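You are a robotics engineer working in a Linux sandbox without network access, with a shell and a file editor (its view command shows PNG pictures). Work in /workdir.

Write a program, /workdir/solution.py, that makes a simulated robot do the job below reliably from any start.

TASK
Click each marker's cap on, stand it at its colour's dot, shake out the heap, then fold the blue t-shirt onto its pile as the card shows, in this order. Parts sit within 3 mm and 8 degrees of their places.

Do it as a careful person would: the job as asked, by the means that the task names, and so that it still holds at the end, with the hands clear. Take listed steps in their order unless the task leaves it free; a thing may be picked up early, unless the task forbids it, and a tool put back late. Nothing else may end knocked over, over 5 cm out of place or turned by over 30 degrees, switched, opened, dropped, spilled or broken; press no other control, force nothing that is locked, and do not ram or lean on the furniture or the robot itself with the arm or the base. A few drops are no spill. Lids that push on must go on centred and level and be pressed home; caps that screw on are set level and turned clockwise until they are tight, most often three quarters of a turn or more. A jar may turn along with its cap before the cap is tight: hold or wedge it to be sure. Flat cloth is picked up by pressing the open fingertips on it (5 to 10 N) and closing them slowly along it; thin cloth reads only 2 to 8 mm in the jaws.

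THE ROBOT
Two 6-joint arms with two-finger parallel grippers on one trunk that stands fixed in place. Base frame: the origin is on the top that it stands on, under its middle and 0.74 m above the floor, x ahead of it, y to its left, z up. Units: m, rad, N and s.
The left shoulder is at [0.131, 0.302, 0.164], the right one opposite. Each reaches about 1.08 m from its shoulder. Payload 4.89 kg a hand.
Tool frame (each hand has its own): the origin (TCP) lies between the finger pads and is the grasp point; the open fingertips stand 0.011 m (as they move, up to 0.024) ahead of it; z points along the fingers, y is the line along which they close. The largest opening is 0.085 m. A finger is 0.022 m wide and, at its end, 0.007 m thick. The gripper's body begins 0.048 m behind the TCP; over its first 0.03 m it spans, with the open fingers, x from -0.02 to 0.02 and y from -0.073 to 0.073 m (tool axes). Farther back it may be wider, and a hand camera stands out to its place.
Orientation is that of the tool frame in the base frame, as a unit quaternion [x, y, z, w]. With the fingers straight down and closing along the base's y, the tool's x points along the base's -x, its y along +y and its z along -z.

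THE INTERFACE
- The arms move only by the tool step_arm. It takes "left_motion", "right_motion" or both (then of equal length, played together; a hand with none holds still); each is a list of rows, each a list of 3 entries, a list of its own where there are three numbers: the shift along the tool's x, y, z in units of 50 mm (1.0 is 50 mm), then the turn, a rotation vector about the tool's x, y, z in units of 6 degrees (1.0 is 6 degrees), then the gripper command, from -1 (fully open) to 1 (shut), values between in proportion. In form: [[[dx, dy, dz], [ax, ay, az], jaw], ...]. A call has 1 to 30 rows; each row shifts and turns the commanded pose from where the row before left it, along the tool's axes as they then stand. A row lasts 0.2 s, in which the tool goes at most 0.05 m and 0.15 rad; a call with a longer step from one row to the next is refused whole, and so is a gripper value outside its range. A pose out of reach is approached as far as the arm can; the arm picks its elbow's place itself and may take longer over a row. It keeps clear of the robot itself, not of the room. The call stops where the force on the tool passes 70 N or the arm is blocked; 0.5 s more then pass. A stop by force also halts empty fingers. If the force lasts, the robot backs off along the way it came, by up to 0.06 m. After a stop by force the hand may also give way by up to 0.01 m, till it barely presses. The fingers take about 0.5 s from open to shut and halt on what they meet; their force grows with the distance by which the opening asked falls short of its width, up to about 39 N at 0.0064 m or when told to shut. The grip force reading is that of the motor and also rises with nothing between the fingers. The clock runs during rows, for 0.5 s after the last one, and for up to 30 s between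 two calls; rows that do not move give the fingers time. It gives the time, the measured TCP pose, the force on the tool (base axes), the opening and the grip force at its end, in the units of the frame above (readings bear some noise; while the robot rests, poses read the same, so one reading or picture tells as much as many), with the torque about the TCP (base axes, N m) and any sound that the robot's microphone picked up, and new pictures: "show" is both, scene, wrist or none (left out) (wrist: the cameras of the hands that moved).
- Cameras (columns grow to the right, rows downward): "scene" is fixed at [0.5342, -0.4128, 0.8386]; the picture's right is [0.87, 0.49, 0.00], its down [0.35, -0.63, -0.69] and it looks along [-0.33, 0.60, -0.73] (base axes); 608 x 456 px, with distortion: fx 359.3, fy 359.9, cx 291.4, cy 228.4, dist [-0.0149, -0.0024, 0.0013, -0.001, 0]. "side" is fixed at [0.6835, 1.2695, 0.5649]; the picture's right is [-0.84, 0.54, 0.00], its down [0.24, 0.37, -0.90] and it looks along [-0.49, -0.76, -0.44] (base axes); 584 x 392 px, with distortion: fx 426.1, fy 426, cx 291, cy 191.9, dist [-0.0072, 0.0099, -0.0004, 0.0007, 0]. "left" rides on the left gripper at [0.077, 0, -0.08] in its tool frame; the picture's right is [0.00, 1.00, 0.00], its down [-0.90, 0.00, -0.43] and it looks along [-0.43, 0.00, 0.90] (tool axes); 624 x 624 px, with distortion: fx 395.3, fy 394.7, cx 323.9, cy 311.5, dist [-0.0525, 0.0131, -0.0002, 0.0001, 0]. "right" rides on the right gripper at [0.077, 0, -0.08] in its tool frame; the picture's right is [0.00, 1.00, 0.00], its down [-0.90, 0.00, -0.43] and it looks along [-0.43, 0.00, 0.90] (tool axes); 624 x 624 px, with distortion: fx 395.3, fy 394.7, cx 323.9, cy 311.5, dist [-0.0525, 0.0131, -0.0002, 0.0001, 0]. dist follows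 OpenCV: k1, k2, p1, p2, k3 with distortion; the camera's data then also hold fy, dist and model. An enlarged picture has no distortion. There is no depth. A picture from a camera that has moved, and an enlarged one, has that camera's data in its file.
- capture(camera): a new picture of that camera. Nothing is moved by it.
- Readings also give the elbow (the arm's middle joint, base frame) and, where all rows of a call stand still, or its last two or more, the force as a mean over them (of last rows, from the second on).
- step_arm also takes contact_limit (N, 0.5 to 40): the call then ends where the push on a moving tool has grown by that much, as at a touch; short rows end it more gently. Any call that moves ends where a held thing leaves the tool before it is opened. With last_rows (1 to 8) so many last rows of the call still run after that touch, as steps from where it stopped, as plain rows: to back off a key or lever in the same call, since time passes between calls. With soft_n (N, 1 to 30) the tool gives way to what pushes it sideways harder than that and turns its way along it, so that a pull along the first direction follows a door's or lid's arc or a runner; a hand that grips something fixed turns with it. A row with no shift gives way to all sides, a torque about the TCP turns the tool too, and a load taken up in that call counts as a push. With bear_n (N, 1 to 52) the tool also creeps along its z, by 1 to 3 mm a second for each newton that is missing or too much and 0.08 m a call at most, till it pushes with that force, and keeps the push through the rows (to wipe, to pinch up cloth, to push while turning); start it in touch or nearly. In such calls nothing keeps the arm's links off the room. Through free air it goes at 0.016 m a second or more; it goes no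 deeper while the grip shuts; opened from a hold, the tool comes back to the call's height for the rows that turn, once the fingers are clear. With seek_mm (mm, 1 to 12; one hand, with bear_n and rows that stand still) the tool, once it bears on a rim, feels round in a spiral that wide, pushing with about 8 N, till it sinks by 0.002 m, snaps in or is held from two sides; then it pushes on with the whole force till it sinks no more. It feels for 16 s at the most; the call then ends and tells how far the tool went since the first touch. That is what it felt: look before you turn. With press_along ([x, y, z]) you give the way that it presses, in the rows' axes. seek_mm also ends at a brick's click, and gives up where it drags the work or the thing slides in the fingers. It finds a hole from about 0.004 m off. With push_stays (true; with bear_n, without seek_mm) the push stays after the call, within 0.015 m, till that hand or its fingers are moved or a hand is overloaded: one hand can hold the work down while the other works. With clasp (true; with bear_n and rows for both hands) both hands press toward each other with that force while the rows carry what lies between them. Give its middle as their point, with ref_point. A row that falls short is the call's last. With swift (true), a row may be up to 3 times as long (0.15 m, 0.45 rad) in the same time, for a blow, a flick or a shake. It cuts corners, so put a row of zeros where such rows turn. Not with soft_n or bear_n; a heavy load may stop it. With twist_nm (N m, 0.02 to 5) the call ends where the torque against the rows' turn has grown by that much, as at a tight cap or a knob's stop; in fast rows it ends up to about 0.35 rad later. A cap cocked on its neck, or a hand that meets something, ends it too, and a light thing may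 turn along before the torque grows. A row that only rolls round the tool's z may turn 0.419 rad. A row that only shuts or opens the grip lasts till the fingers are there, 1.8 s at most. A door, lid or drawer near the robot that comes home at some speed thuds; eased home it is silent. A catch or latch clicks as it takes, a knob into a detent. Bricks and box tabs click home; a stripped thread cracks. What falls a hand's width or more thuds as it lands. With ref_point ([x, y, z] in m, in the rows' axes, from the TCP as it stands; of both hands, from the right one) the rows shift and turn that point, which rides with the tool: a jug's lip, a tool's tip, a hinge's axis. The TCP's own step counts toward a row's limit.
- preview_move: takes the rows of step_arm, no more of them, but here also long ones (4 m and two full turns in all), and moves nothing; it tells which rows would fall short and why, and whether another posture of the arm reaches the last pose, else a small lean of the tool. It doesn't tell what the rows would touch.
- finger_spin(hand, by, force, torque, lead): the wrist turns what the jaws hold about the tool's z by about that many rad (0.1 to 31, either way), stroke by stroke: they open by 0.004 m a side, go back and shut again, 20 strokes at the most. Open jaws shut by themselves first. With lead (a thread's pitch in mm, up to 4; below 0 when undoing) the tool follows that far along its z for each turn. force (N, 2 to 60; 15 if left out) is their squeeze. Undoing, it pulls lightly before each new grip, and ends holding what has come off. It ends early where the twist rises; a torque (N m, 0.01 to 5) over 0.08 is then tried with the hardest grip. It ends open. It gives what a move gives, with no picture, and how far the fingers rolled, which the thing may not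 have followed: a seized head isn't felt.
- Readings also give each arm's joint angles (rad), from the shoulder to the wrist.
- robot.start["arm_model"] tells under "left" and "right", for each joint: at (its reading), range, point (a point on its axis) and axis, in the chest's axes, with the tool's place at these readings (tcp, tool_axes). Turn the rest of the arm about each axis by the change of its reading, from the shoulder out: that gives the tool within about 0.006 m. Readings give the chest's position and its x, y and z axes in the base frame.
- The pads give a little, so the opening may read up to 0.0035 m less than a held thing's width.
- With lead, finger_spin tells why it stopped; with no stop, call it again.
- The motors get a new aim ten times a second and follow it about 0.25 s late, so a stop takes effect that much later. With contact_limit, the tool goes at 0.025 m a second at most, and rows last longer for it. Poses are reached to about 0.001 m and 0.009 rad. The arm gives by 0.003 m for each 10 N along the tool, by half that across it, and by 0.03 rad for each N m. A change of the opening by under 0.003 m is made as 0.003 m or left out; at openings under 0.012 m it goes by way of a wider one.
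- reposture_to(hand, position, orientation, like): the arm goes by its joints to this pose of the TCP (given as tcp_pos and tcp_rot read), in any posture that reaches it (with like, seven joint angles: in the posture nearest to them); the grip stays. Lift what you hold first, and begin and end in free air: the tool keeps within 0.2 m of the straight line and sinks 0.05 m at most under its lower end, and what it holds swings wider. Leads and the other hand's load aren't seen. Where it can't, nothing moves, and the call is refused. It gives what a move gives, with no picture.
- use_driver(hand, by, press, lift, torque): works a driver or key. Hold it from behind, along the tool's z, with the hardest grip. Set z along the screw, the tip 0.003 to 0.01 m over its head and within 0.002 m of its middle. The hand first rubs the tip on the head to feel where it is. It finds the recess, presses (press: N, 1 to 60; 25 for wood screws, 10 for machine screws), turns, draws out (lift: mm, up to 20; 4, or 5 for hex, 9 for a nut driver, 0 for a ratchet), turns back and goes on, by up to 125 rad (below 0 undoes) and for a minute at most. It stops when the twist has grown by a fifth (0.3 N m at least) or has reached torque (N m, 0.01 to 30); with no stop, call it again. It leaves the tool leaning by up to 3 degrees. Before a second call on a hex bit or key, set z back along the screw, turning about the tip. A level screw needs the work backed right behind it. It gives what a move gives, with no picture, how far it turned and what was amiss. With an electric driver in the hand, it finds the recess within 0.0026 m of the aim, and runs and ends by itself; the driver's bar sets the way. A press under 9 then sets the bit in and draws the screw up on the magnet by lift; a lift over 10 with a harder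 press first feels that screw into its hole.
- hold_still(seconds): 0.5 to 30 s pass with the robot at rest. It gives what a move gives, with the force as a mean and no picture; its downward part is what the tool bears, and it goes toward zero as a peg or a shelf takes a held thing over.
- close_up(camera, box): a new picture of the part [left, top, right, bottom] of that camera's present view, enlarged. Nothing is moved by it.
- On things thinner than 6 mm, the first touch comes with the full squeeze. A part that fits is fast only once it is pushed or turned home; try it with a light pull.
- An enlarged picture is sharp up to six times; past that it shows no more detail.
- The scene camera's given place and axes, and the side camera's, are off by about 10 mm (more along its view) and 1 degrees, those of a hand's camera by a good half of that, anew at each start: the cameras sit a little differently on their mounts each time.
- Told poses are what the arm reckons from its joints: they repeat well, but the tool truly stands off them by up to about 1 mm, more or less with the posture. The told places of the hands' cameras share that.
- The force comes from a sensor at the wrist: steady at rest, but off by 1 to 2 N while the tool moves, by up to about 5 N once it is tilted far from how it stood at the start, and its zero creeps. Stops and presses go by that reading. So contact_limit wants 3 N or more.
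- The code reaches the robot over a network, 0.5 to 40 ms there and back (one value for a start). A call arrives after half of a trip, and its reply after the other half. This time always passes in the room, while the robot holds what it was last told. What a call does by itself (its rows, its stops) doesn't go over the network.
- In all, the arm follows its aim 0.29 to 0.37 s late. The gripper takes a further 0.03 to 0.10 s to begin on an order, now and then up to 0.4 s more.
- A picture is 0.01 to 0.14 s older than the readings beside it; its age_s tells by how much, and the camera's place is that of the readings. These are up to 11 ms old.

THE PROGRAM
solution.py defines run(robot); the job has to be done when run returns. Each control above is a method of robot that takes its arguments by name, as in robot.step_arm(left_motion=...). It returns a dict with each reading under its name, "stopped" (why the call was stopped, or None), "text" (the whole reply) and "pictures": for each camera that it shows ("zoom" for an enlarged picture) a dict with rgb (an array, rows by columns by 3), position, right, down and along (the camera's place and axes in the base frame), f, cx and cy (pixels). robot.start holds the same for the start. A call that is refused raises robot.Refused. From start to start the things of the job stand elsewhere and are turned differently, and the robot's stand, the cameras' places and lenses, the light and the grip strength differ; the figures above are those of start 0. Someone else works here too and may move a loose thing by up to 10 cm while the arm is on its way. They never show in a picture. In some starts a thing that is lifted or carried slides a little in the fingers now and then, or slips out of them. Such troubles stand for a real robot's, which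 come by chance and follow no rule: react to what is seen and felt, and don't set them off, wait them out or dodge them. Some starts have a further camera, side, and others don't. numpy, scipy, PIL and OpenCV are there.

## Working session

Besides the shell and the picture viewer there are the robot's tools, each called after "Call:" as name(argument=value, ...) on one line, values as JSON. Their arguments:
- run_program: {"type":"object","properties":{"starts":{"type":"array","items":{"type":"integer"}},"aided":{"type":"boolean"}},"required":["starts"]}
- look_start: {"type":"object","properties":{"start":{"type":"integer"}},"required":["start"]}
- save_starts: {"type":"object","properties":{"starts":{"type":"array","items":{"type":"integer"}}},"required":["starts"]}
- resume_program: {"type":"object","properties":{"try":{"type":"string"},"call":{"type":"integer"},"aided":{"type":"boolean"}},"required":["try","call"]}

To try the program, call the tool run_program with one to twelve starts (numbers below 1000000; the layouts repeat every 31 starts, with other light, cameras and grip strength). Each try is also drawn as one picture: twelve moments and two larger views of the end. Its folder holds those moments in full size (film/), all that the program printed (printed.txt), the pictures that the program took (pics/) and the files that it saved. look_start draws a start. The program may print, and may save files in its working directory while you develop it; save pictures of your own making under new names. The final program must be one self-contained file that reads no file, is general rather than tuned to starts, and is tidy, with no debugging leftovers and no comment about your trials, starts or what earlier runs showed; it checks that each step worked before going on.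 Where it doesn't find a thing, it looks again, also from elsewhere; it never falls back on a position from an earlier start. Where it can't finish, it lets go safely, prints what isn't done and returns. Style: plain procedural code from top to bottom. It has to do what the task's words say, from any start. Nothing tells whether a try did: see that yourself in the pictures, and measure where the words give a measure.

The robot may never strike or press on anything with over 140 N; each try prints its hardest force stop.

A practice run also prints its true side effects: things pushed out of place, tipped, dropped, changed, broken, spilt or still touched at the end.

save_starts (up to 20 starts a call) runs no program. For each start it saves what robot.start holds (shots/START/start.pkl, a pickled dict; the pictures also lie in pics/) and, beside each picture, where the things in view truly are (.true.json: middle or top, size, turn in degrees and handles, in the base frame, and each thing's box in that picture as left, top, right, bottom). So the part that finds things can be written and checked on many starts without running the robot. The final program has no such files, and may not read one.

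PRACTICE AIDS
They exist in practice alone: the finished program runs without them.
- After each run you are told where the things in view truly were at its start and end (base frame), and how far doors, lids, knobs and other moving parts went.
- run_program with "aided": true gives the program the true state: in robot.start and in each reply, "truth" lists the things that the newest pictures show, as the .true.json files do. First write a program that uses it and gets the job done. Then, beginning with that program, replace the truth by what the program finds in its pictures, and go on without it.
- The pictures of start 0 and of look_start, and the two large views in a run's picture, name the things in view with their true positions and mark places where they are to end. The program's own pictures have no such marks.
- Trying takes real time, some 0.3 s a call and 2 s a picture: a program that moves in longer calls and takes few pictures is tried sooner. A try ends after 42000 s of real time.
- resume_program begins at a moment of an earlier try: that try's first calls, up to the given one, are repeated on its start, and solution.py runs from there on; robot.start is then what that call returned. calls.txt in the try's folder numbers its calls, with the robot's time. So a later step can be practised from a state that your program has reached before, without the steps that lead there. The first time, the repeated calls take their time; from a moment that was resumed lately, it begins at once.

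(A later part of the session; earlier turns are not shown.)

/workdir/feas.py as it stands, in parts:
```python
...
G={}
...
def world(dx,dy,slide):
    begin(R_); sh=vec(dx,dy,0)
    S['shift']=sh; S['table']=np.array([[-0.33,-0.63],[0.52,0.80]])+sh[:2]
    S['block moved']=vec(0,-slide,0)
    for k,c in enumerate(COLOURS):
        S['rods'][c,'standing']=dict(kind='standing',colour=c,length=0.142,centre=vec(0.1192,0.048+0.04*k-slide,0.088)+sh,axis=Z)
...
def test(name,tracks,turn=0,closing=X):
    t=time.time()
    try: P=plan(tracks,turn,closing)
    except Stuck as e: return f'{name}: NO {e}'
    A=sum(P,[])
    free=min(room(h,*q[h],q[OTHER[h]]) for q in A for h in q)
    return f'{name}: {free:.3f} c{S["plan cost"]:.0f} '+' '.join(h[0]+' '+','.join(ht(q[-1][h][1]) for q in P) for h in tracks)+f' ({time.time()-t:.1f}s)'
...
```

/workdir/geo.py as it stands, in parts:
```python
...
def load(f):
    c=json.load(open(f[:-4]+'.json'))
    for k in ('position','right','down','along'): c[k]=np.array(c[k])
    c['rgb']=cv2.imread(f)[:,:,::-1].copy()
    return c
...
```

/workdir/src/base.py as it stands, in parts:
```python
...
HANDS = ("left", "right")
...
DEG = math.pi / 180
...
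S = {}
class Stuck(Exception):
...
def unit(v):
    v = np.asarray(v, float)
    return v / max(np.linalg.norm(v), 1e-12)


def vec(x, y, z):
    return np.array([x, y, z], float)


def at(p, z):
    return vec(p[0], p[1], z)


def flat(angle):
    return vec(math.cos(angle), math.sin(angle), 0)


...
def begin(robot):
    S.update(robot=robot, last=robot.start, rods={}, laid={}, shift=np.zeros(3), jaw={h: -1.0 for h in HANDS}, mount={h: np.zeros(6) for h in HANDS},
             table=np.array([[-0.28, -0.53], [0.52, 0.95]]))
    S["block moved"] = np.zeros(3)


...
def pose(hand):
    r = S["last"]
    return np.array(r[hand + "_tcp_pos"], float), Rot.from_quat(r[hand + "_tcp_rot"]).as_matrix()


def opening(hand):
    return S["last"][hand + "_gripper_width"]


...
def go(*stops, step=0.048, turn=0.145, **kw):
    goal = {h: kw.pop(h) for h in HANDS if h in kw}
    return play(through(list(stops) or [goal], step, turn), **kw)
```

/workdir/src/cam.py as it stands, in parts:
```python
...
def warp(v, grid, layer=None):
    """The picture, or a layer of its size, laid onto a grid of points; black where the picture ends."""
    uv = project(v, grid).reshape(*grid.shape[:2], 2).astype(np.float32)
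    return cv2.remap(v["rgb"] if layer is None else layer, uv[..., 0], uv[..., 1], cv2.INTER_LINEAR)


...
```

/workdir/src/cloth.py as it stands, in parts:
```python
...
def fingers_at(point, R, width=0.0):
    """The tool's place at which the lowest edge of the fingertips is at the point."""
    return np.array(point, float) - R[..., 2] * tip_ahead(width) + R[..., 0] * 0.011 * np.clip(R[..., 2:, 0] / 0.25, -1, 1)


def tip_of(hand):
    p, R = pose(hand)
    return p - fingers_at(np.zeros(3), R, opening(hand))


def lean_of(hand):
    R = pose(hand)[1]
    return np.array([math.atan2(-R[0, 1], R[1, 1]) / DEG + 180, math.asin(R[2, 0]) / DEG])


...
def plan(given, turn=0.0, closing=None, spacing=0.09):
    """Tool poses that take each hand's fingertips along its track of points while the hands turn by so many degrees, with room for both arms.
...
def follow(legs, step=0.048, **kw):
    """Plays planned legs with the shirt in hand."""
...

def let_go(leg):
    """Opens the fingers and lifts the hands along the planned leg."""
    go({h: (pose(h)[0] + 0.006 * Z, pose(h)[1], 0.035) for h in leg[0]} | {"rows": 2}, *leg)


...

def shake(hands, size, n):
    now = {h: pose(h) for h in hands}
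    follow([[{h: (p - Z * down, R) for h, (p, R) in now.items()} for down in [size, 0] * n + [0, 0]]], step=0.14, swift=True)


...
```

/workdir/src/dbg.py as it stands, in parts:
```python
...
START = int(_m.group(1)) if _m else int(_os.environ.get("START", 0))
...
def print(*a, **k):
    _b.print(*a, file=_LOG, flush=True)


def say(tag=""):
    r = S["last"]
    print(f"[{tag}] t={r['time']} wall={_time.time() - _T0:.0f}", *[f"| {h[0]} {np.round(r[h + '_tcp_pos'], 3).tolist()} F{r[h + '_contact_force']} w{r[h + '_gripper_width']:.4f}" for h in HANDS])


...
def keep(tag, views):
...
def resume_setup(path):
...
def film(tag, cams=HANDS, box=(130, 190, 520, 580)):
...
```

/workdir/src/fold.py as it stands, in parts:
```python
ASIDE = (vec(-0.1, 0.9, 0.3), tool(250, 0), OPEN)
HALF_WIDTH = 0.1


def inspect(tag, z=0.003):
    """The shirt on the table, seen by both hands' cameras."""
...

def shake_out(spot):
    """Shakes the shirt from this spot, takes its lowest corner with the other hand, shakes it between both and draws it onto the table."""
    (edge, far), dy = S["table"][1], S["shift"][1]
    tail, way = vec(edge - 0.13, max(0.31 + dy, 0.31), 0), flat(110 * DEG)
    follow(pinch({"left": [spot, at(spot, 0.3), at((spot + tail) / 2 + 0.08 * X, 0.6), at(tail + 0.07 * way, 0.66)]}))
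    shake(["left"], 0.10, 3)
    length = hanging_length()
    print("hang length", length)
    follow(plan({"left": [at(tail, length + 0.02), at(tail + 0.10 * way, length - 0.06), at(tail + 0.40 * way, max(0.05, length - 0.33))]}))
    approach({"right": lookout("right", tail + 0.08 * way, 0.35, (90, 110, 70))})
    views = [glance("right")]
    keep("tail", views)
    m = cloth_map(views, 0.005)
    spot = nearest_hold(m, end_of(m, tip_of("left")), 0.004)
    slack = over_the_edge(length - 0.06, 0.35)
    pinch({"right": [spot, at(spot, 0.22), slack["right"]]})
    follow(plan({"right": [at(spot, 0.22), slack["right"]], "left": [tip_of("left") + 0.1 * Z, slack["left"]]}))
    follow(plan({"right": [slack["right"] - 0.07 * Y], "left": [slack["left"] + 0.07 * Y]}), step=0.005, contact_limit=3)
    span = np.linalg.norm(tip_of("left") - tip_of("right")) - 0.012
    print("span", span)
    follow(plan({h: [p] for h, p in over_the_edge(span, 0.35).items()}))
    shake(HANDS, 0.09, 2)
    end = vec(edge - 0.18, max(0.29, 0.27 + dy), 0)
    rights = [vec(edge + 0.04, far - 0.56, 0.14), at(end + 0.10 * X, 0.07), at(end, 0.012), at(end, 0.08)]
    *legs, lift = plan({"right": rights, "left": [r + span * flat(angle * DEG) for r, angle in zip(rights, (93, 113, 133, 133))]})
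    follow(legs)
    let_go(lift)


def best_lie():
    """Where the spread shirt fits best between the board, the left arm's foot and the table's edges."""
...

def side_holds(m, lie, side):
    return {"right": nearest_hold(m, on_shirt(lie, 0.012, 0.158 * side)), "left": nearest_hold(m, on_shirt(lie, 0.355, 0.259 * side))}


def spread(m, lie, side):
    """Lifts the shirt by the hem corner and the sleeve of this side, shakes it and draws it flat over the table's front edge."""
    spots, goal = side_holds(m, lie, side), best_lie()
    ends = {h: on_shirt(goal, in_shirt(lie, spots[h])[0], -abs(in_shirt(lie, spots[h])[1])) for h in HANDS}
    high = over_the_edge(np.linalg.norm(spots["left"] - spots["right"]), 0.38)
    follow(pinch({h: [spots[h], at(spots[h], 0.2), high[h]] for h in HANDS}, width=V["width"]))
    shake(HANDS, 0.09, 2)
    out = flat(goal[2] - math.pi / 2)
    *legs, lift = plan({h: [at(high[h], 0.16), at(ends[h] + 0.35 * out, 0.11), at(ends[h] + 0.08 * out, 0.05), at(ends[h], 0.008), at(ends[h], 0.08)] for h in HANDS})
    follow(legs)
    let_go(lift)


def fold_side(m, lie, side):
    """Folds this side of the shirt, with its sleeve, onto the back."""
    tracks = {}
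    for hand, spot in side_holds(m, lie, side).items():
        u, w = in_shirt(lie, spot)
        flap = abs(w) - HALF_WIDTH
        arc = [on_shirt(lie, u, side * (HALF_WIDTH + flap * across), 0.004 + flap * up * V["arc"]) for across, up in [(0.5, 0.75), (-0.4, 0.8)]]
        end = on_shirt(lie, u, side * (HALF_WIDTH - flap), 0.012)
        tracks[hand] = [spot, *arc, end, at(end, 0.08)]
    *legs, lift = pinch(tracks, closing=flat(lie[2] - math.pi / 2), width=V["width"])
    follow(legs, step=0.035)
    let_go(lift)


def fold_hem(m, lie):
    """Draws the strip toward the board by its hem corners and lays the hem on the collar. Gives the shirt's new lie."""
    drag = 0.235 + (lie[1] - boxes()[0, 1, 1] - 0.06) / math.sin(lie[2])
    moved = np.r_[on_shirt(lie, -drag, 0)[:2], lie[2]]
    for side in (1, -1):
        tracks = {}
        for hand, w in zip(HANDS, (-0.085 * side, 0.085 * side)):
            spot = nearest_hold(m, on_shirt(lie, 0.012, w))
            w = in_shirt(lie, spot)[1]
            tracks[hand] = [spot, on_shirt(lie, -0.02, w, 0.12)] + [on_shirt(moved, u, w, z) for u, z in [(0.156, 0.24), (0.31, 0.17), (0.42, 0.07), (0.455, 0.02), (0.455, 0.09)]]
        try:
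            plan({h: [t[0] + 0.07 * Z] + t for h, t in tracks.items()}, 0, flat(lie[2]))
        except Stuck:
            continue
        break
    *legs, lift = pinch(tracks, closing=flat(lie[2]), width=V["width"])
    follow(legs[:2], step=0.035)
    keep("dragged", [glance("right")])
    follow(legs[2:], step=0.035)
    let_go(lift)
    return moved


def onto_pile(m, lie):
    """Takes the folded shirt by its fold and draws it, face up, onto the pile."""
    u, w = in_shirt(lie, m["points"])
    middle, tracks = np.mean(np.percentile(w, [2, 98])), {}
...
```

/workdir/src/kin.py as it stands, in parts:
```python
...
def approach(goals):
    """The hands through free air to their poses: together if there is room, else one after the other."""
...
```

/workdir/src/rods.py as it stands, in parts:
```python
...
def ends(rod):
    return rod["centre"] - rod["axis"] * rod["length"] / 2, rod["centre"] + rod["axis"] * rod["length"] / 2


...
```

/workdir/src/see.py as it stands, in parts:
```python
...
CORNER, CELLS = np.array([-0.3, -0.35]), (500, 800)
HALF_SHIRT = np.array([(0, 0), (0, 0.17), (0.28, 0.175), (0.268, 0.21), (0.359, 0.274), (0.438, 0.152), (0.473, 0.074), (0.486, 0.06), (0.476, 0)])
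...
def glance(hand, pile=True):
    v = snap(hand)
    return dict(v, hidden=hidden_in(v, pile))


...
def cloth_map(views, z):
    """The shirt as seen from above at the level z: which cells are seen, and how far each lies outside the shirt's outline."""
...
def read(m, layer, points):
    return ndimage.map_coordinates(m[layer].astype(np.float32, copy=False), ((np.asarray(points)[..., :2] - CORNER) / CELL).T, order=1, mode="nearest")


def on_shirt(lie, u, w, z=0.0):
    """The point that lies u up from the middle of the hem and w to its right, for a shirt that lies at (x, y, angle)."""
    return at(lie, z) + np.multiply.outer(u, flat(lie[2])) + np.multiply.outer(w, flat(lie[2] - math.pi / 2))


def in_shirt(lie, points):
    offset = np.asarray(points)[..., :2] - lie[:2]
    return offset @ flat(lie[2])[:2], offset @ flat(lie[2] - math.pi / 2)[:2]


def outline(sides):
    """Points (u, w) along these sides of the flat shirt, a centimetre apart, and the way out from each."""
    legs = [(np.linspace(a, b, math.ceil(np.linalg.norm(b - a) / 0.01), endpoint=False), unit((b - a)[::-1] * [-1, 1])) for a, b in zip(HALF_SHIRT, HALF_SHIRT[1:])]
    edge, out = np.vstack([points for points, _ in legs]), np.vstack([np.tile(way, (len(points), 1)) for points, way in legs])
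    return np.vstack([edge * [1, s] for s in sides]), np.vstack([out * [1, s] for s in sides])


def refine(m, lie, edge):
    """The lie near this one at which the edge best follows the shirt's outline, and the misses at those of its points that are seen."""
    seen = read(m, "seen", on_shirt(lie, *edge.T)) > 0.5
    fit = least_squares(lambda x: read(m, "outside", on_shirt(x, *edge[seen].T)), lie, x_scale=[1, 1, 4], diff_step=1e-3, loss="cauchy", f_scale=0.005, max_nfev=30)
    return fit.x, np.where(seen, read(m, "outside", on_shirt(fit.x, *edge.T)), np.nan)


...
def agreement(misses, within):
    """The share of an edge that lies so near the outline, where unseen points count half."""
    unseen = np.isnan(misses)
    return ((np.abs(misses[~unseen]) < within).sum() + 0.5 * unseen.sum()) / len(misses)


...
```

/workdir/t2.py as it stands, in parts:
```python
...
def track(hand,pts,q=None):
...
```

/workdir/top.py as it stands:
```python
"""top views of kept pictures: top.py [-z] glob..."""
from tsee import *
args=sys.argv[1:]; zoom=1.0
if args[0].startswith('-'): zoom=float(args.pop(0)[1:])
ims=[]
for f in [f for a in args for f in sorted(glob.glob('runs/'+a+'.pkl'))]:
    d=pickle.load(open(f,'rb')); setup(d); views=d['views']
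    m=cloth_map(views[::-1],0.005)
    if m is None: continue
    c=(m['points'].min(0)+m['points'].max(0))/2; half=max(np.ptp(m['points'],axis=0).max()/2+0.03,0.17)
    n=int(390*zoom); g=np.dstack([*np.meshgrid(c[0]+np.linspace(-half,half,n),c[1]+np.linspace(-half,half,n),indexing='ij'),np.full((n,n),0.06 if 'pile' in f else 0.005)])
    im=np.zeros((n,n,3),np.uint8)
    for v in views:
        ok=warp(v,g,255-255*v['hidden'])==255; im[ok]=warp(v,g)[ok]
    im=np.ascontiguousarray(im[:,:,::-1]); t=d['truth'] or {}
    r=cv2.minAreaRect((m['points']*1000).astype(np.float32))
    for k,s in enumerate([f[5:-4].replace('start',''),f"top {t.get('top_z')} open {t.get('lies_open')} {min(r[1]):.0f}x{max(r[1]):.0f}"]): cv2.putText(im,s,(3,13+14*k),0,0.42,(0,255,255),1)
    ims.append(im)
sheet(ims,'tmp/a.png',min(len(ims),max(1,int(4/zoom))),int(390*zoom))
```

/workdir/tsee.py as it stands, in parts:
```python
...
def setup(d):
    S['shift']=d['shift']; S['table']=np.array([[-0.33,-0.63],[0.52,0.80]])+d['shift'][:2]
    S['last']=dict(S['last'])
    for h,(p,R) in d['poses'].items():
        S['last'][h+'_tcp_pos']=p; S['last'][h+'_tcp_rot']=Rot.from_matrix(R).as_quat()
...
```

View /workdir/tmp/a.png

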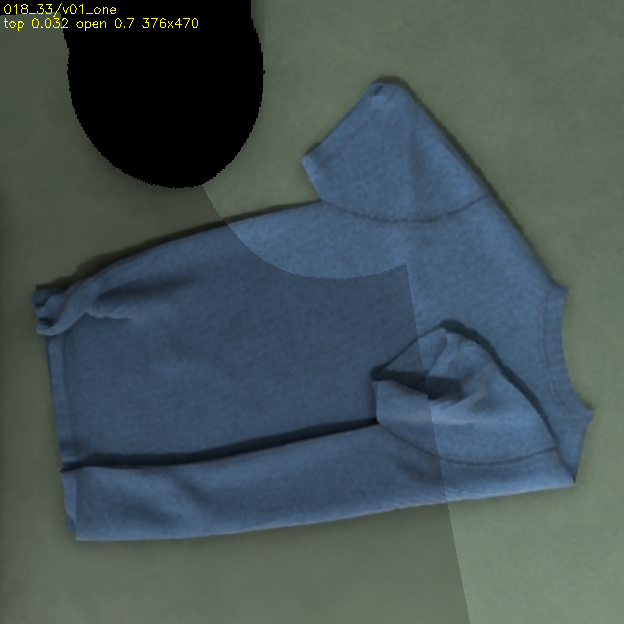

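```bash
cd /workdir && cp src/fold.py src/fold_v1.py && cp src/cloth.py src/cloth_v2.py && python - <<'E'
s=open('src/cloth.py').read()
a=s.index("def let_go("); b=s.index("def shake(")
s=s[:a]+'''def let_go(stroke):
    """Opens the fingers and strokes the edge that they held flat, along this way."""
    now = {h: pose(h) for h in HANDS if opening(h) < 0.015}
    go({h: (p + 0.3 * stroke, R, 0.028) for h, (p, R) in now.items()} | {"rows": 3}, {h: (p + stroke, R) for h, (p, R) in now.items()} | {"step": 0.012},
       {h: (p + stroke + 0.07 * Z, R) for h, (p, R) in now.items()})


def pinch(tracks, turn=0.0, closing=0 * X, width=0.022):
    """Pinches the cloth at the first point of each hand's track. Gives the legs that are planned from there on."""
    hover, down, *legs = plan({h: [t[0] + 0.07 * Z] + t for h, t in tracks.items()}, turn and [0] + turn, closing)
    axes = {h: R for h, (_, R) in down[-1].items()}

    def above(height, *jaw):
        return {h: (fingers_at(tracks[h][0] + height * Z, R), R, *jaw) for h, R in axes.items()}

    approach({h: (p, R, width) for h, (p, R) in hover[0].items()})
    go(above(0.012) | {"step": 0.035}, above(-0.001) | {"step": 0.007})
    say("pressed"); film("pressed", FILM & set(axes))
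    go(above(-0.001, 0.0))
    say("pinch " + " ".join(f"{h} {tip_of(h)} {lean_of(h).round()}" for h in axes) + f" cost {S['plan cost']:.0f}"); film("pinched", FILM & set(axes))
    if any(opening(h) < 0.0008 for h in axes):
        raise Stuck("the fingers didn't get hold of the shirt")
    return legs


'''+s[b:]
s=s.replace("LEANS = ","FILM = set()\nLEANS = ",1)
open('src/cloth.py','w').write(s)

s=open('src/fold.py').read()
s=s.replace("HALF_WIDTH = 0.1\n","HALF_WIDTH, HOLD_WIDTH, COLLAR = 0.105, 0.075, 0.473\n")
a=s.index("def side_holds("); b=s.index("def spread(")
s=s[:a]+'''def ways(lie):
    """The directions up the shirt and to its right."""
    return flat(lie[2]), flat(lie[2] - math.pi / 2)


def edge_at(m, point, way, depth=0.002):
    """The spot just inside the shirt's outline on a line through the point, on the side to which the way leads."""
    line_ = point + np.arange(-0.06, 0.06, 0.001)[:, None] * way
    inside = np.flatnonzero((read(m, "outside", line_) < 0) & np.all(line_[:, :2] < S["table"][1] - 0.008, axis=1))
    if not len(inside):
        raise Stuck("the shirt's edge isn't where it should be")
    return at(line_[inside[-1]] - depth * way, 0)


def side_holds(m, lie, side):
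    """Where to take one side of the shirt: at its hem and at its cuff."""
    up, out = ways(lie)[0], side * ways(lie)[1]
    near = m["points"][np.linalg.norm(m["points"] - on_shirt(lie, 0, 0.17 * side)[:2], axis=1) < 0.1]
    corner = at(near[(near @ (out - up)[:2]).argmax()], 0)
    return {"right": edge_at(m, corner + 0.016 * up, out), "left": edge_at(m, on_shirt(lie, V["cuff"], 0.25 * side), out)}


'''+s[b:]
a=s.index("def fold_side(")
s=s[:a]+'''def fold_side(m, lie, side):
    """Folds this side of the shirt, with its sleeve, onto the back."""
    tracks, out = {}, side * ways(lie)[1]
    for hand, spot in side_holds(m, lie, side).items():
        flap = side * in_shirt(lie, spot)[1] - HALF_WIDTH
        tracks[hand] = [spot] + [spot - across * flap * out + (0.014 + up * flap * V["arc"]) * Z for across, up in [(0.5, 0.7), (1.4, 0.75), (2, 0), (2.3, 0.1)]]
    follow(pinch(tracks, closing=2 * out)[:-1], step=0.035)
    film("over", FILM)
    let_go(-0.05 * out)


def strip_edge():
    return np.clip(outline([1, -1])[0], [-1, -HALF_WIDTH], [1, HALF_WIDTH])


def end_holds(m, lie, u, way, depth):
    """Where each hand takes an end of the folded shirt."""
    return {h: edge_at(m, on_shirt(lie, u, side * HOLD_WIDTH), way, depth) for h, side in zip(HANDS, (-1, 1))}


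def fold_hem(m, lie):
    """Lifts the hem, draws the collar within both arms' reach and lays the hem on it. Gives the shirt's new lie."""
    up = ways(lie)[0]
    drag = (on_shirt(lie, COLLAR, HOLD_WIDTH)[1] - V["y"]) / up[1]
    spots = end_holds(m, lie, 0, -up, 0.002)
    steps = [(0.02, 0.1), (COLLAR - 0.32 - drag, 0.24), (0.33 - drag, 0.19), (0.42 - drag, 0.08), (COLLAR - drag, 0.016)]
    legs = pinch({h: [spot] + [spot + u * up + z * Z for u, z in steps] for h, spot in spots.items()}, closing=2 * up)
    follow(legs[:3], step=0.035)
    views = [glance(h) for h in HANDS]
    keep("dragged", views)
    guess_ = np.r_[on_shirt(lie, -drag, 0)[:2], lie[2]]
    moved, misses = refine(cloth_map(views, 0.005), guess_, strip_edge()[strip_edge()[:, 0] > 0.37])
    print("dragged", guess_, moved, agreement(misses, 0.006))
    across = {h: in_shirt(lie, spot)[1] for h, spot in spots.items()}
    follow(plan({h: [on_shirt(moved, u, w, z) for u, z in [(0.42, 0.08), (COLLAR - V["short"], 0.016)]] for h, w in across.items()}), step=0.03)
    film("over", FILM)
    let_go(0.04 * up)
    return moved


def onto_pile(m, lie):
    """Takes the folded shirt by its shoulders and hem together, turns it face up and draws it onto the pile."""
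    up = ways(lie)[0]
    centre, back = vec(0.35, 0.081, 0.05) + S["shift"], X
    tracks = {}
    for (hand, spot), side in zip(end_holds(m, lie, COLLAR, up, V["deep"]).items(), (-1, 1)):
        middle = centre + side * HOLD_WIDTH * np.cross(back, Z)
        tracks[hand] = [spot + V["press"] * Z, at(spot - 0.04 * up, 0.13), at(spot - 0.15 * up, 0.33)]
        tracks[hand] += [middle + along * back + z * Z for along, z in [(0.17, 0.27), (0.15, 0.19), (0.0, 0.1), (-0.07, 0.05), (-0.11, 0.018)]]
    legs = pinch(tracks, [0] * 3 + [-lie[2] / DEG] * 5, 3 * up, V["width"])
    follow(legs[:2], step=0.035)
    film("hang", [("side", (100, 0, 490, 390))] * ("side" in S["robot"].start["pictures"] or START == 33) + [("scene", (200, 60, 560, 420))])
    follow(legs[2:4], step=0.035)
    film("turned", [("side", (100, 0, 490, 390))] * ("side" in S["robot"].start["pictures"] or START == 33) + [("scene", (200, 60, 560, 420))])
    follow(legs[4:], step=0.025)
    film("over", FILM)
    let_go(-0.04 * back)
'''
s=s.replace('''    *legs, lift = plan({"right": rights, "left": [r + span * flat(angle * DEG) for r, angle in zip(rights, (93, 113, 133, 133))]})
    follow(legs)
    let_go(lift)''','''    follow(plan({"right": rights[:3], "left": [r + span * flat(angle * DEG) for r, angle in zip(rights, (93, 113, 133))]}))
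    let_go(0 * X)''')
s=s.replace('''    *legs, lift = plan({h: [at(high[h], 0.16), at(ends[h] + 0.35 * out, 0.11), at(ends[h] + 0.08 * out, 0.05), at(ends[h], 0.008), at(ends[h], 0.08)] for h in HANDS})
    follow(legs)
    let_go(lift)''','''    follow(plan({h: [at(high[h], 0.16), at(ends[h] + 0.35 * out, 0.11), at(ends[h] + 0.08 * out, 0.05), at(ends[h], 0.008)] for h in HANDS}))
    let_go(-0.03 * out)''')
s=s.replace(''', width=V["width"]))
    shake''','''))
    shake''')
open('src/fold.py','w').write(s)
E
cat > src/e2.py <<'E'


V = dict(cuff=0.315, arc=0.5, y=0.44, short=0.003, deep=0.004, press=0.0, width=0.03)


def run(robot):
    begin(robot)
    try:
        resume_setup("018_start33/v01_one.pkl")
        FILM.update(HANDS)
        m = cloth_map(_pickle.load(open("/workdir/runs/018_start33/v01_one.pkl", "rb"))["views"], 0.003)
        edge = outline([1, -1])[0]
        lie, miss = refine(m, np.array([0.353, 0.329, 1.696]), np.clip(edge, [-1, -1], [1, HALF_WIDTH]))
        print("one", lie, agreement(miss, 0.012))
        fold_side(m, lie, -1)
        m = inspect("strip", 0.005)
        lie, miss = refine(m, lie, strip_edge())
        print("strip", lie, agreement(miss, 0.012))
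        lie = fold_hem(m, lie)
        m = inspect("half", 0.01)
        print("half", lie, cv2.minAreaRect((m["points"] * 1000).astype(np.float32)))
    except Exception as e:
        import traceback
        print("CRASH", traceback.format_exc()[-700:])
E
cat > feas3.py <<'E'
from feas import *
import time
src=''.join(open('src/'+f).read() for f in ['see.py','fold.py'])
exec(src,G); globals().update(G)
G['V']=dict(cuff=0.315, arc=0.5, y=0.44, short=0.003, deep=0.004, press=0.0, width=0.03)
exec(' '.join(sys.argv[1:]),G)
class Done(Exception): pass
def fake_pinch(tracks,turn=0.0,closing=0*X,width=0):
    print('   ',test(G['name'],{h:[t[0]+0.07*Z]+t for h,t in tracks.items()},turn and [0]+turn,closing)); raise Done
G['pinch']=fake_pinch
def drawn(lie,lo,hi):
    H=HALF_SHIRT; full=np.clip(np.vstack([H,(H*[1,-1])[::-1]]),lo,hi); poly=on_shirt(lie,*full.T)[:,:2]
    body=np.zeros(CELLS,np.uint8); cv2.fillPoly(body,[((poly-CORNER)/0.002)[:,::-1].round().astype(np.int32)],1); body=body>0; nd=ndimage
    return dict(seen=np.ones_like(body),body=body,points=CORNER+0.002*np.argwhere(body),outside=np.where(body,.5-nd.distance_transform_edt(body),nd.distance_transform_edt(~body)-.5)*.002)
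if __name__=='__main__':
  for dx,dy,sl in [(0,0,0),(0,.1,.09),(.05,.05,.025),(0,-.1,0)]:
    world(dx,dy,sl); lie=best_lie(); print(dx,dy,lie)
    drag=(on_shirt(lie,COLLAR,HOLD_WIDTH)[1]-G['V']['y'])/math.sin(lie[2]); moved=np.r_[on_shirt(lie,-drag,0)[:2],lie[2]]
    for name,f,a in [('in',fold_side,(drawn(lie,-1,1),lie,-1)),('out',fold_side,(drawn(lie,-1,1),lie,1)),('hem',fold_hem,(drawn(lie,[-1,-.105],[1,.105]),lie)),('pile',onto_pile,(drawn(moved,[.235,-.105],[1,.105]),moved))]:
        G['name']=name
        try: f(*a)
        except Done: pass
E
python feas3.py
```

```text
0 0 [0.346 0.31  1.78 ]
    in: 0.023 c14 r 302/0,302/0,302/0,302/-30,322/-30,322/-30 l 282/45,282/45,282/45,282/30,282/30,282/30 (0.4s)
    out: 0.020 c2 r 102/15,102/0,102/0,102/0,102/0,102/0 l 102/0,102/0,102/0,102/0,102/0,102/-15 (0.6s)
    hem: 0.025 c13 l 192/15,192/15,192/15,192/15,192/15,192/30,192/30 r 352/-30,352/-30,312/-30,312/-30,312/-30,312/-30,312/-30 (0.9s)
    pile: 0.020 c24 l 192/30,192/30,192/15,192/0,90/0,90/0,90/0,90/0,90/0 r 312/-30,312/-30,312/-30,312/-30,210/-15,210/-15,210/-15,210/-15,210/-15 (1.3s)
0 0.1 [0.349 0.39  1.85 ]
    in: 0.006 c32 r 286/-30,286/-15,286/-30,306/-30,326/-30,326/-30 l 326/30,326/30,326/45,326/45,326/45,326/45 (0.3s)
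    out: 0.020 c5 r 286/-30,286/-30,286/-30,286/-15,286/-15,286/-15 l 106/0,106/0,106/0,106/0,106/0,106/0 (0.3s)
    hem: 0.019 c15 l 56/-15,56/-15,56/0,56/0,56/0,56/0,56/-15 r 316/-15,316/-15,316/-30,316/-15,316/-15,316/-15,316/-30 (0.9s)
    pile: 0.020 c24 l 176/15,176/15,176/0,176/0,70/0,70/0,70/0,70/0,70/0 r 316/-30,316/-30,316/-30,316/-30,210/0,210/0,210/0,210/0,210/0 (1.1s)
0.05 0.05 [0.399 0.34  1.85 ]
    in: 0.017 c14 r 306/-15,306/-15,306/-15,306/-30,306/-15,306/-15 l 286/45,286/45,286/45,286/15,286/15,286/15 (0.4s)
    out: 0.029 c3 r 266/-30,266/-15,266/-15,266/-15,266/-15,266/-15 l 106/0,106/0,106/0,106/0,106/0,106/0 (0.5s)
    hem: 0.019 c9 l 196/0,196/0,196/0,196/0,196/0,196/0,196/15 r 336/-15,336/-15,316/-15,316/-15,316/-15,316/-15,316/-30 (1.0s)
    pile: 0.013 c26 l 196/0,196/15,196/0,196/-15,90/-15,90/-15,90/-15,90/-15,90/-15 r 256/-30,256/-30,256/-30,256/-15,150/0,150/0,150/0,150/0,150/0 (1.1s)
0 -0.1 [0.343 0.23  1.676]
    in: 0.013 c21 r 276/0,276/0,276/0,276/-15,276/-15,276/-15 l 236/58,256/58,256/58,256/30,256/15,256/15 (0.4s)
    out: 0.027 c0 r 96/0,96/0,96/0,96/0,96/0,96/0 l 96/0,96/0,96/0,96/0,96/0,96/0 (0.5s)
    hem: 0.022 c7 l 186/0,186/0,186/0,186/0,186/0,186/30,186/30 r 346/-15,346/-15,346/-15,346/-15,326/-15,326/-30,326/-30 (1.1s)
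    pile: 0.024 c16 l 186/30,186/30,186/15,186/0,90/0,90/0,90/0,90/0,90/0 r 326/-30,326/-30,326/-15,326/-15,230/0,230/0,230/0,230/0,230/0 (1.4s)
```

```bash
cd /workdir && tail -2 runs/018_start33/calls.txt; ./mk.sh base.py kin.py cam.py dbg.py rods.py markers.py cloth.py see.py fold.py e2.py
```

```text
85 149.8 s step_arm
86 149.8 s capture
```

Call:
resume_program(try="018_start33", call=86, aided=true)

```text
start 33: the program ran to its end; ended at 159 s after 7 calls; force stops 0; side effects: class tee is still touched; picture: runs/019_start33/film.png
truly, at the start (base frame, m): red marker middle [0.39, -0.071, 0.017], turned 105.0 degrees; yellow marker middle [0.5, -0.071, 0.017], turned 105.0 degrees; green marker middle [0.335, -0.071, 0.017], turned 105.0 degrees; purple marker middle [0.445, -0.071, 0.017], turned 105.0 degrees; red marker cap middle [0.225, 0.04, 0.019], turned -49.0 degrees; yellow marker cap middle [0.143, 0.018, 0.019], turned 164.0 degrees; green marker cap middle [0.289, -0.096, 0.019], turned 138.0 degrees; purple marker cap middle [0.189, -0.084, 0.019], turned 59.0 degrees; blue t-shirt middle [0.11, 1.012, -0.005], its own corners (two of the hem, then the upper outer ends) [[0.102, 0.932, -0.038], [0.088, 1.009, -0.039], [0.21, 1.023, -0.039], [0.034, 0.956, -0.037]], the middle of its top edge [0.168, 1.102, -0.038], 17% lying open; folded blue t-shirt middle [0.4, 0.131, 0.04], turned 91.0 degrees; folded blue t-shirt middle [0.392, 0.126, 0.019], turned 89.0 degrees; class board middle [0.335, 0.048, 0.011], turned 90.0 degrees
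truly, at the end (base frame, m): red marker middle [0.39, -0.071, 0.017], turned 105.0 degrees; yellow marker middle [0.5, -0.071, 0.017], turned 105.0 degrees; green marker middle [0.335, -0.071, 0.017], turned 105.0 degrees; purple marker middle [0.445, -0.071, 0.017], turned 105.0 degrees; red marker cap middle [0.225, 0.04, 0.019], turned -49.0 degrees; yellow marker cap middle [0.143, 0.018, 0.019], turned 164.0 degrees; green marker cap middle [0.289, -0.096, 0.019], turned 138.0 degrees; purple marker cap middle [0.189, -0.084, 0.019], turned 59.0 degrees; blue t-shirt middle [0.292, 0.552, 0.005], its own corners (two of the hem, then the upper outer ends) [[0.387, 0.323, 0.027], [0.245, 0.309, 0.014], [0.04, 0.612, 0.006], [0.276, 0.667, 0.019]], the middle of its top edge [0.279, 0.768, 0.002], 71% lying open; marker block middle [0.177, 0.158, 0.029], turned 90.0 degrees; folded blue t-shirt middle [0.4, 0.131, 0.04], turned 91.0 degrees; folded blue t-shirt middle [0.392, 0.126, 0.019], turned 89.0 degrees; class board middle [0.335, 0.048, 0.011], turned 90.0 degrees; folding card middle [-0.153, 0.246, 0.133], turned 90.0 degrees
```

```bash
cd /workdir && cut -c1-250 runs/019_start33/log.txt
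```

```text
one [0.363 0.302 1.72 ] 0.7263157894736842
[pressed] t=158.1 wall=118 | l [0.069, 0.584, 0.026] F[0.5, -0.7, 14.0] w0.0220 | r [0.23, 0.321, 0.029] F[0.6, -3.6, 11.9] w0.0224
[pinch left [0.074 0.577 0.002] [299.  45.] right [0.232 0.317 0.003] [279. -15.] cost 23] t=159.1 wall=130 | l [0.069, 0.585, 0.026] F[3.5, 2.1, 21.8] w0.0000 | r [0.231, 0.321, 0.029] F[3.3, -1.5, 18.3] w0.0020
CRASH Traceback (most recent call last):
  File "solution.py", line 1374, in run
    fold_side(m, lie, -1)
    ~~~~~~~~~^^^^^^^^^^^^
  File "solution.py", line 1309, in fold_side
    follow(pinch(tracks, closing=2 * out)[:-1], step=0.035)
           ~~~~~^^^^^^^^^^^^^^^^^^^^^^^^^
  File "solution.py", line 1054, in pinch
    raise Stuck("the fingers didn't get hold of the shirt")
<run_path>.Stuck: the fingers didn't get hold of the shirt
```

View /workdir/runs/019_start33/sheet.png

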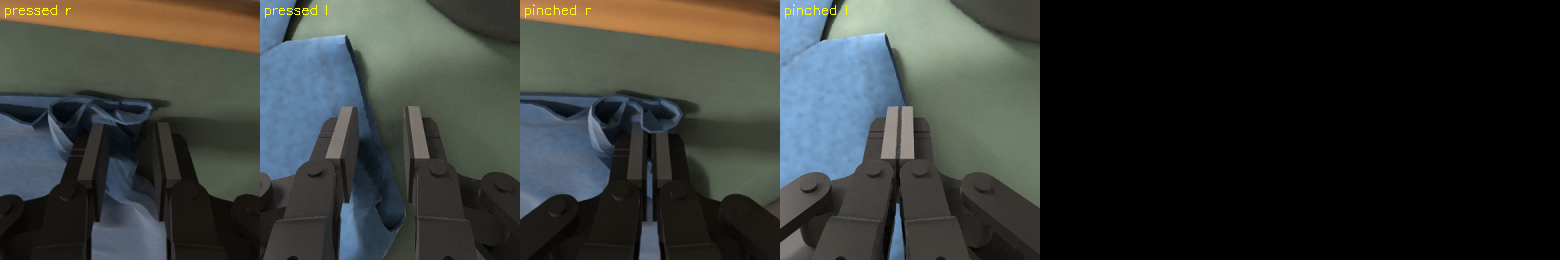

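```bash
cd /workdir && python - <<'E'
s=open('src/cloth.py').read()
a=s.index("def pinch("); b=s.index("def shake(")
s=s[:a]+'''def pinch(m, tracks, turn=0.0, closing=0 * X, width=0.024):
    """Pinches the cloth at the first point of each hand's track, farther in if it misses. Gives the legs that are planned from there on."""
    hover, down, *legs = plan({h: [t[0] + 0.07 * Z] + t for h, t in tracks.items()}, turn and [0] + turn, closing)
    approach({h: (p, R, width) for h, (p, R) in hover[0].items()})
    hands = list(tracks)
    for farther in (0, 0.005, 0.012):
        poses = {}
        for hand in hands:
            spot, R = tracks[hand][0], down[-1][hand][1]
            inward = at(unit(m["points"][np.linalg.norm(m["points"] - spot[:2], axis=1) < 0.04].mean(0) - spot[:2]), 0)
            poses[hand] = (fingers_at(spot + farther * inward - 0.001 * Z, R), R)
        go({h: (p + 0.014 * Z, R, width + farther) for h, (p, R) in poses.items()} | {"step": 0.035, "rows": 2}, poses | {"step": 0.007})
        say("pressed"); film("pressed", FILM & set(hands))
        go({h: (p, R, 0.0) for h, (p, R) in poses.items()})
        say("pinch " + " ".join(f"{h} {tip_of(h)} {lean_of(h).round()}" for h in hands) + f" cost {S['plan cost']:.0f}"); film("pinched", FILM & set(hands))
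        hands = [h for h in hands if opening(h) < 0.0008]
        if not hands:
            return legs
    raise Stuck("the fingers didn't get hold of the shirt")


'''+s[b:]
open('src/cloth.py','w').write(s)
s=open('src/fold.py').read()
s=s.replace("pinch({","pinch(m, {").replace("pinch(tracks","pinch(m, tracks").replace("def shake_out(spot)","def shake_out(m, spot)")
s=s.replace("way, depth=0.002)","way, depth=0.004)").replace("-up, 0.002)","-up, 0.004)")
open('src/fold.py','w').write(s)
s=open('feas3.py').read()
s=s.replace("def fake_pinch(tracks","def fake_pinch(m,tracks")
open('feas3.py','w').write(s)
E
./mk.sh base.py kin.py cam.py dbg.py rods.py markers.py cloth.py see.py fold.py e2.py
```

```text
(no output)
```

Call:
resume_program(try="018_start33", call=86, aided=true)

```text
start 33: the program ran to its end; ended at 204 s after 34 calls; force stops 1, the hardest at 103 N; side effects: none; picture: runs/020_start33/film.png
truly, at the start (base frame, m): red marker middle [0.39, -0.071, 0.017], turned 105.0 degrees; yellow marker middle [0.5, -0.071, 0.017], turned 105.0 degrees; green marker middle [0.335, -0.071, 0.017], turned 105.0 degrees; purple marker middle [0.445, -0.071, 0.017], turned 105.0 degrees; red marker cap middle [0.225, 0.04, 0.019], turned -49.0 degrees; yellow marker cap middle [0.143, 0.018, 0.019], turned 164.0 degrees; green marker cap middle [0.289, -0.096, 0.019], turned 138.0 degrees; purple marker cap middle [0.189, -0.084, 0.019], turned 59.0 degrees; blue t-shirt middle [0.11, 1.012, -0.005], its own corners (two of the hem, then the upper outer ends) [[0.102, 0.932, -0.038], [0.088, 1.009, -0.039], [0.21, 1.023, -0.039], [0.034, 0.956, -0.037]], the middle of its top edge [0.168, 1.102, -0.038], 17% lying open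; folded blue t-shirt middle [0.4, 0.131, 0.04], turned 91.0 degrees; folded blue t-shirt middle [0.392, 0.126, 0.019], turned 89.0 degrees; class board middle [0.335, 0.048, 0.011], turned 90.0 degrees
truly, at the end (base frame, m): red marker middle [0.39, -0.071, 0.017], turned 104.0 degrees; yellow marker middle [0.5, -0.071, 0.017], turned 104.0 degrees; green marker middle [0.335, -0.071, 0.017], turned 104.0 degrees; purple marker middle [0.445, -0.071, 0.017], turned 104.0 degrees; red marker cap middle [0.227, 0.041, 0.019], turned 41.0 degrees; yellow marker cap middle [0.143, 0.021, 0.018], turned 102.0 degrees; green marker cap middle [0.29, -0.094, 0.019], turned 50.0 degrees; purple marker cap middle [0.188, -0.082, 0.019], turned 138.0 degrees; blue t-shirt middle [0.408, 0.37, 0.015], its own corners (two of the hem, then the upper outer ends) [[0.445, 0.516, 0.014], [0.354, 0.484, 0.008], [0.385, 0.346, 0.026], [0.401, 0.391, 0.014]], the middle of its top edge [0.385, 0.489, 0.002], 27% lying open; folded blue t-shirt middle [0.4, 0.131, 0.04], turned 91.0 degrees; folded blue t-shirt middle [0.392, 0.126, 0.019], turned 89.0 degrees; marker block middle [0.177, 0.158, 0.029], turned 90.0 degrees
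```

```bash
cd /workdir && cut -c1-330 runs/020_start33/log.txt; python top.py -1.3 '020*/v*'
```

```text
one [0.363 0.302 1.72 ] 0.7263157894736842
[pressed] t=158.1 wall=13 | l [0.071, 0.585, 0.026] F[-0.6, 0.0, 8.6] w0.0241 | r [0.231, 0.321, 0.029] F[-0.3, -3.6, 11.7] w0.0244
[pinch right [0.233 0.317 0.003] [279. -15.] left [0.075 0.578 0.001] [299.  45.] cost 24] t=159.7 wall=31 | l [0.071, 0.586, 0.026] F[2.8, 2.0, 17.4] w0.0016 | r [0.232, 0.321, 0.029] F[1.2, -0.7, 18.4] w0.0029
[strip] t=173.4 wall=136 | l [-0.101, 0.9, 0.302] F[-0.3, 0.3, -0.1] w0.0848 | r [0.38, 0.314, 0.373] F[-0.5, -1.9, 2.0] w0.0852
   truth strip {'corners': [[0.474, 0.337, 0.008], [0.44, 0.782, 0.005], [0.266, 0.775, 0.002], [0.308, 0.317, 0.016]], 'top_z': 0.043, 'own_corners': [[0.415, 0.327, 0.024], [0.342, 0.321, 0.018], [0.341, 0.618, 0.025], [0.349, 0.675, 0.018]], 'lies_open': 0.5, 'neck': [0.325, 0.773, 0.002]}
strip [0.395 0.319 1.69 ] 0.7526315789473684
[pressed] t=185.3 wall=160 | l [0.322, 0.315, 0.027] F[-1.9, 0.0, 11.1] w0.0248 | r [0.464, 0.341, 0.028] F[-1.4, -2.1, 7.3] w0.0237
   ## step_arm stops so far: 1, the hardest at 103 N 
stopped: stopped in row 1 (left hand): the force on the tool passed its limit at 103 N (the readings are from after the stop); the commanded pose is now the measured one
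[pinch left [0.322 0.314 0.006] [207.  -1.] right [0.469 0.341 0.003] [167.  15.] cost 10] t=186.5 wall=179 | l [0.322, 0.314, 0.03] F[1.0, -0.4, 4.5] w0.0023 | r [0.465, 0.342, 0.029] F[-0.9, -1.3, 3.8] w0.0029
   ## step_arm stops so far: 1, the hardest at 103 N 
[dragged] t=191.4 wall=240 | l [0.324, 0.286, 0.211] F[-0.1, 0.0, -0.4] w0.0023 | r [0.469, 0.313, 0.215] F[-0.6, -2.1, 1.4] w0.0029
   truth dragged {'corners': [[0.522, 0.243, 0.046], [0.503, 0.476, 0.005], [0.31, 0.465, 0.011], [0.315, 0.209, 0.061]], 'top_z': 0.204, 'own_corners': [[0.44, 0.315, 0.196], [0.34, 0.292, 0.202], [0.384, 0.322, 0.024], [0.4, 0.377, 0.018]], 'lies_open': 0.32, 'neck': [0.389, 0.479, 0.002]}
dragged [ 0.438 -0.039  1.69 ] [0.452 0.004 1.686] 0.85
   ## step_arm stops so far: 1, the hardest at 103 N 
   ## step_arm right hand out of reach, approached as far as the arm can: row 5 (row 5: joint 3 at its end (1 is at the shoulder); short by 0.008 m and 0.0 rad) | stops so far: 1, the hardest at 103 N 
   ## step_arm stops so far: 1, the hardest at 103 N 
   ## step_arm stops so far: 1, the hardest at 103 N 
[half] t=204.5 wall=349 | l [-0.1, 0.899, 0.299] F[-0.4, 0.3, -0.3] w0.0852 | r [0.381, 0.314, 0.373] F[-0.6, -1.8, 1.5] w0.0852
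   truth half {'corners': [[0.521, 0.289, 0.009], [0.467, 0.517, 0.018], [0.304, 0.474, 0.006], [0.312, 0.26, 0.03]], 'top_z': 0.054, 'own_corners': [[0.445, 0.516, 0.014], [0.354, 0.484, 0.008], [0.385, 0.346, 0.026], [0.401, 0.391, 0.014]], 'lies_open': 0.27, 'neck': [0.385, 0.489, 0.002]}
half [0.452 0.004 1.686] ((399.6366882324219, 388.5889892578125), (225.14230346679688, 240.9913787841797), 9.865806579589844)
```

View /workdir/runs/020_start33/sheet.png

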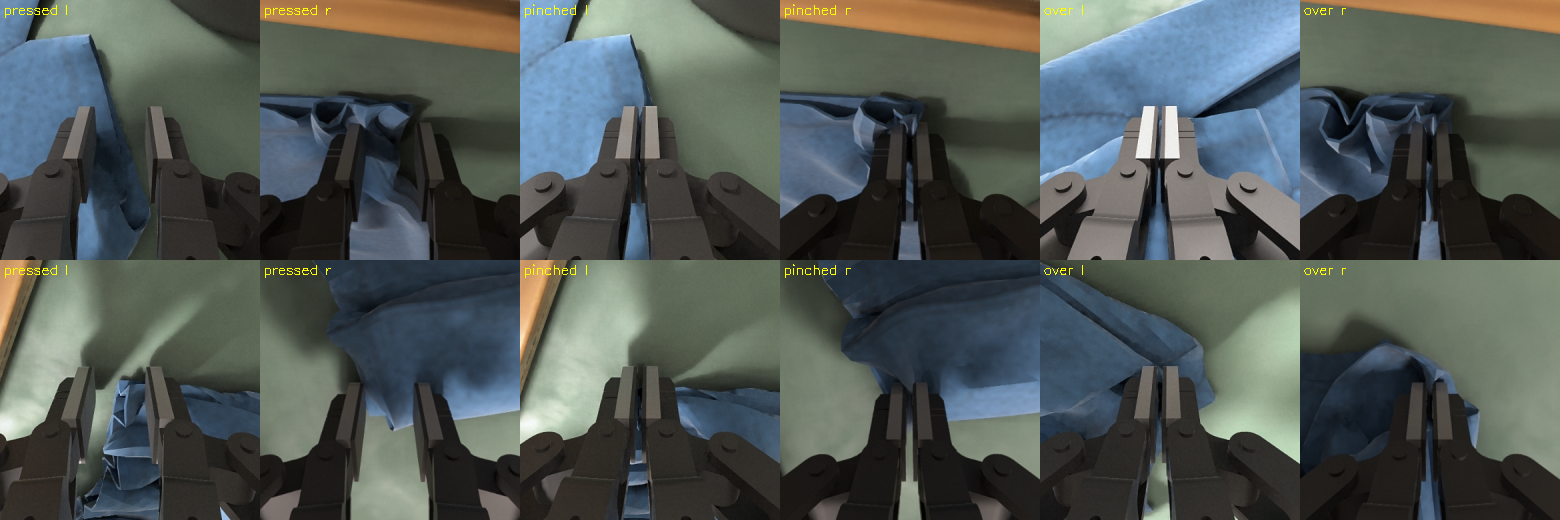

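View /workdir/tmp/a.png

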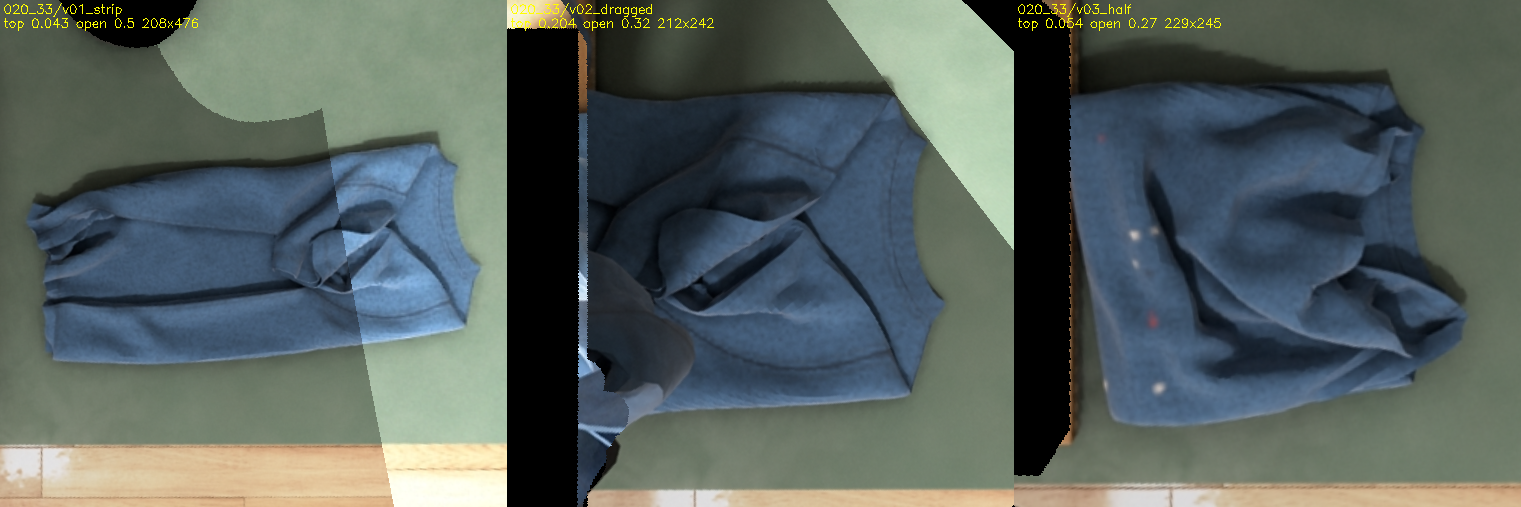

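```bash
cd /workdir && cat > t9.py <<'E'
from tsee import *
ims=[]
for s in (32,33):
    d=pickle.load(open(f'runs/015_start{s}/v01_heap.pkl','rb')); setup(d); v=d['views'][0]; t=d['truth']
    c=np.array([0.06,0.96])+d['shift'][:2]; n=600; half=0.15
    g=np.dstack([*np.meshgrid(c[0]+np.linspace(-half,half,n),c[1]+np.linspace(-half,half,n),indexing='ij'),np.full((n,n),-0.03)])
    im=np.ascontiguousarray(warp(v,g)[:,:,::-1]); im=np.clip(im*1.5,0,255).astype(np.uint8)
    for name,p in zip(['H0','H1','T2','T3','N'],t['own_corners']+[t['neck']]):
        q=((np.array(p[:2])-c+half)/(2*half)*n).astype(int)[::-1].tolist(); cv2.circle(im,q,4,(0,0,255),-1); cv2.putText(im,name,q,0,0.6,(0,255,255),1)
    ims.append(im); print(t['own_corners'],t['neck'],t['top_z'],d['shift'])
cv2.imwrite('tmp/a.png',np.hstack(ims))
E
python t9.py
```

```text
[[0.037, 0.877, -0.038], [0.029, 0.954, -0.039], [0.152, 0.96, -0.039], [-0.028, 0.905, -0.037]] [0.116, 1.041, -0.038] 0.088 [-0.  0.  0.]
[[0.102, 0.932, -0.038], [0.088, 1.009, -0.039], [0.21, 1.023, -0.039], [0.034, 0.956, -0.037]] [0.168, 1.102, -0.038] 0.088 [0.05 0.05 0.  ]
```

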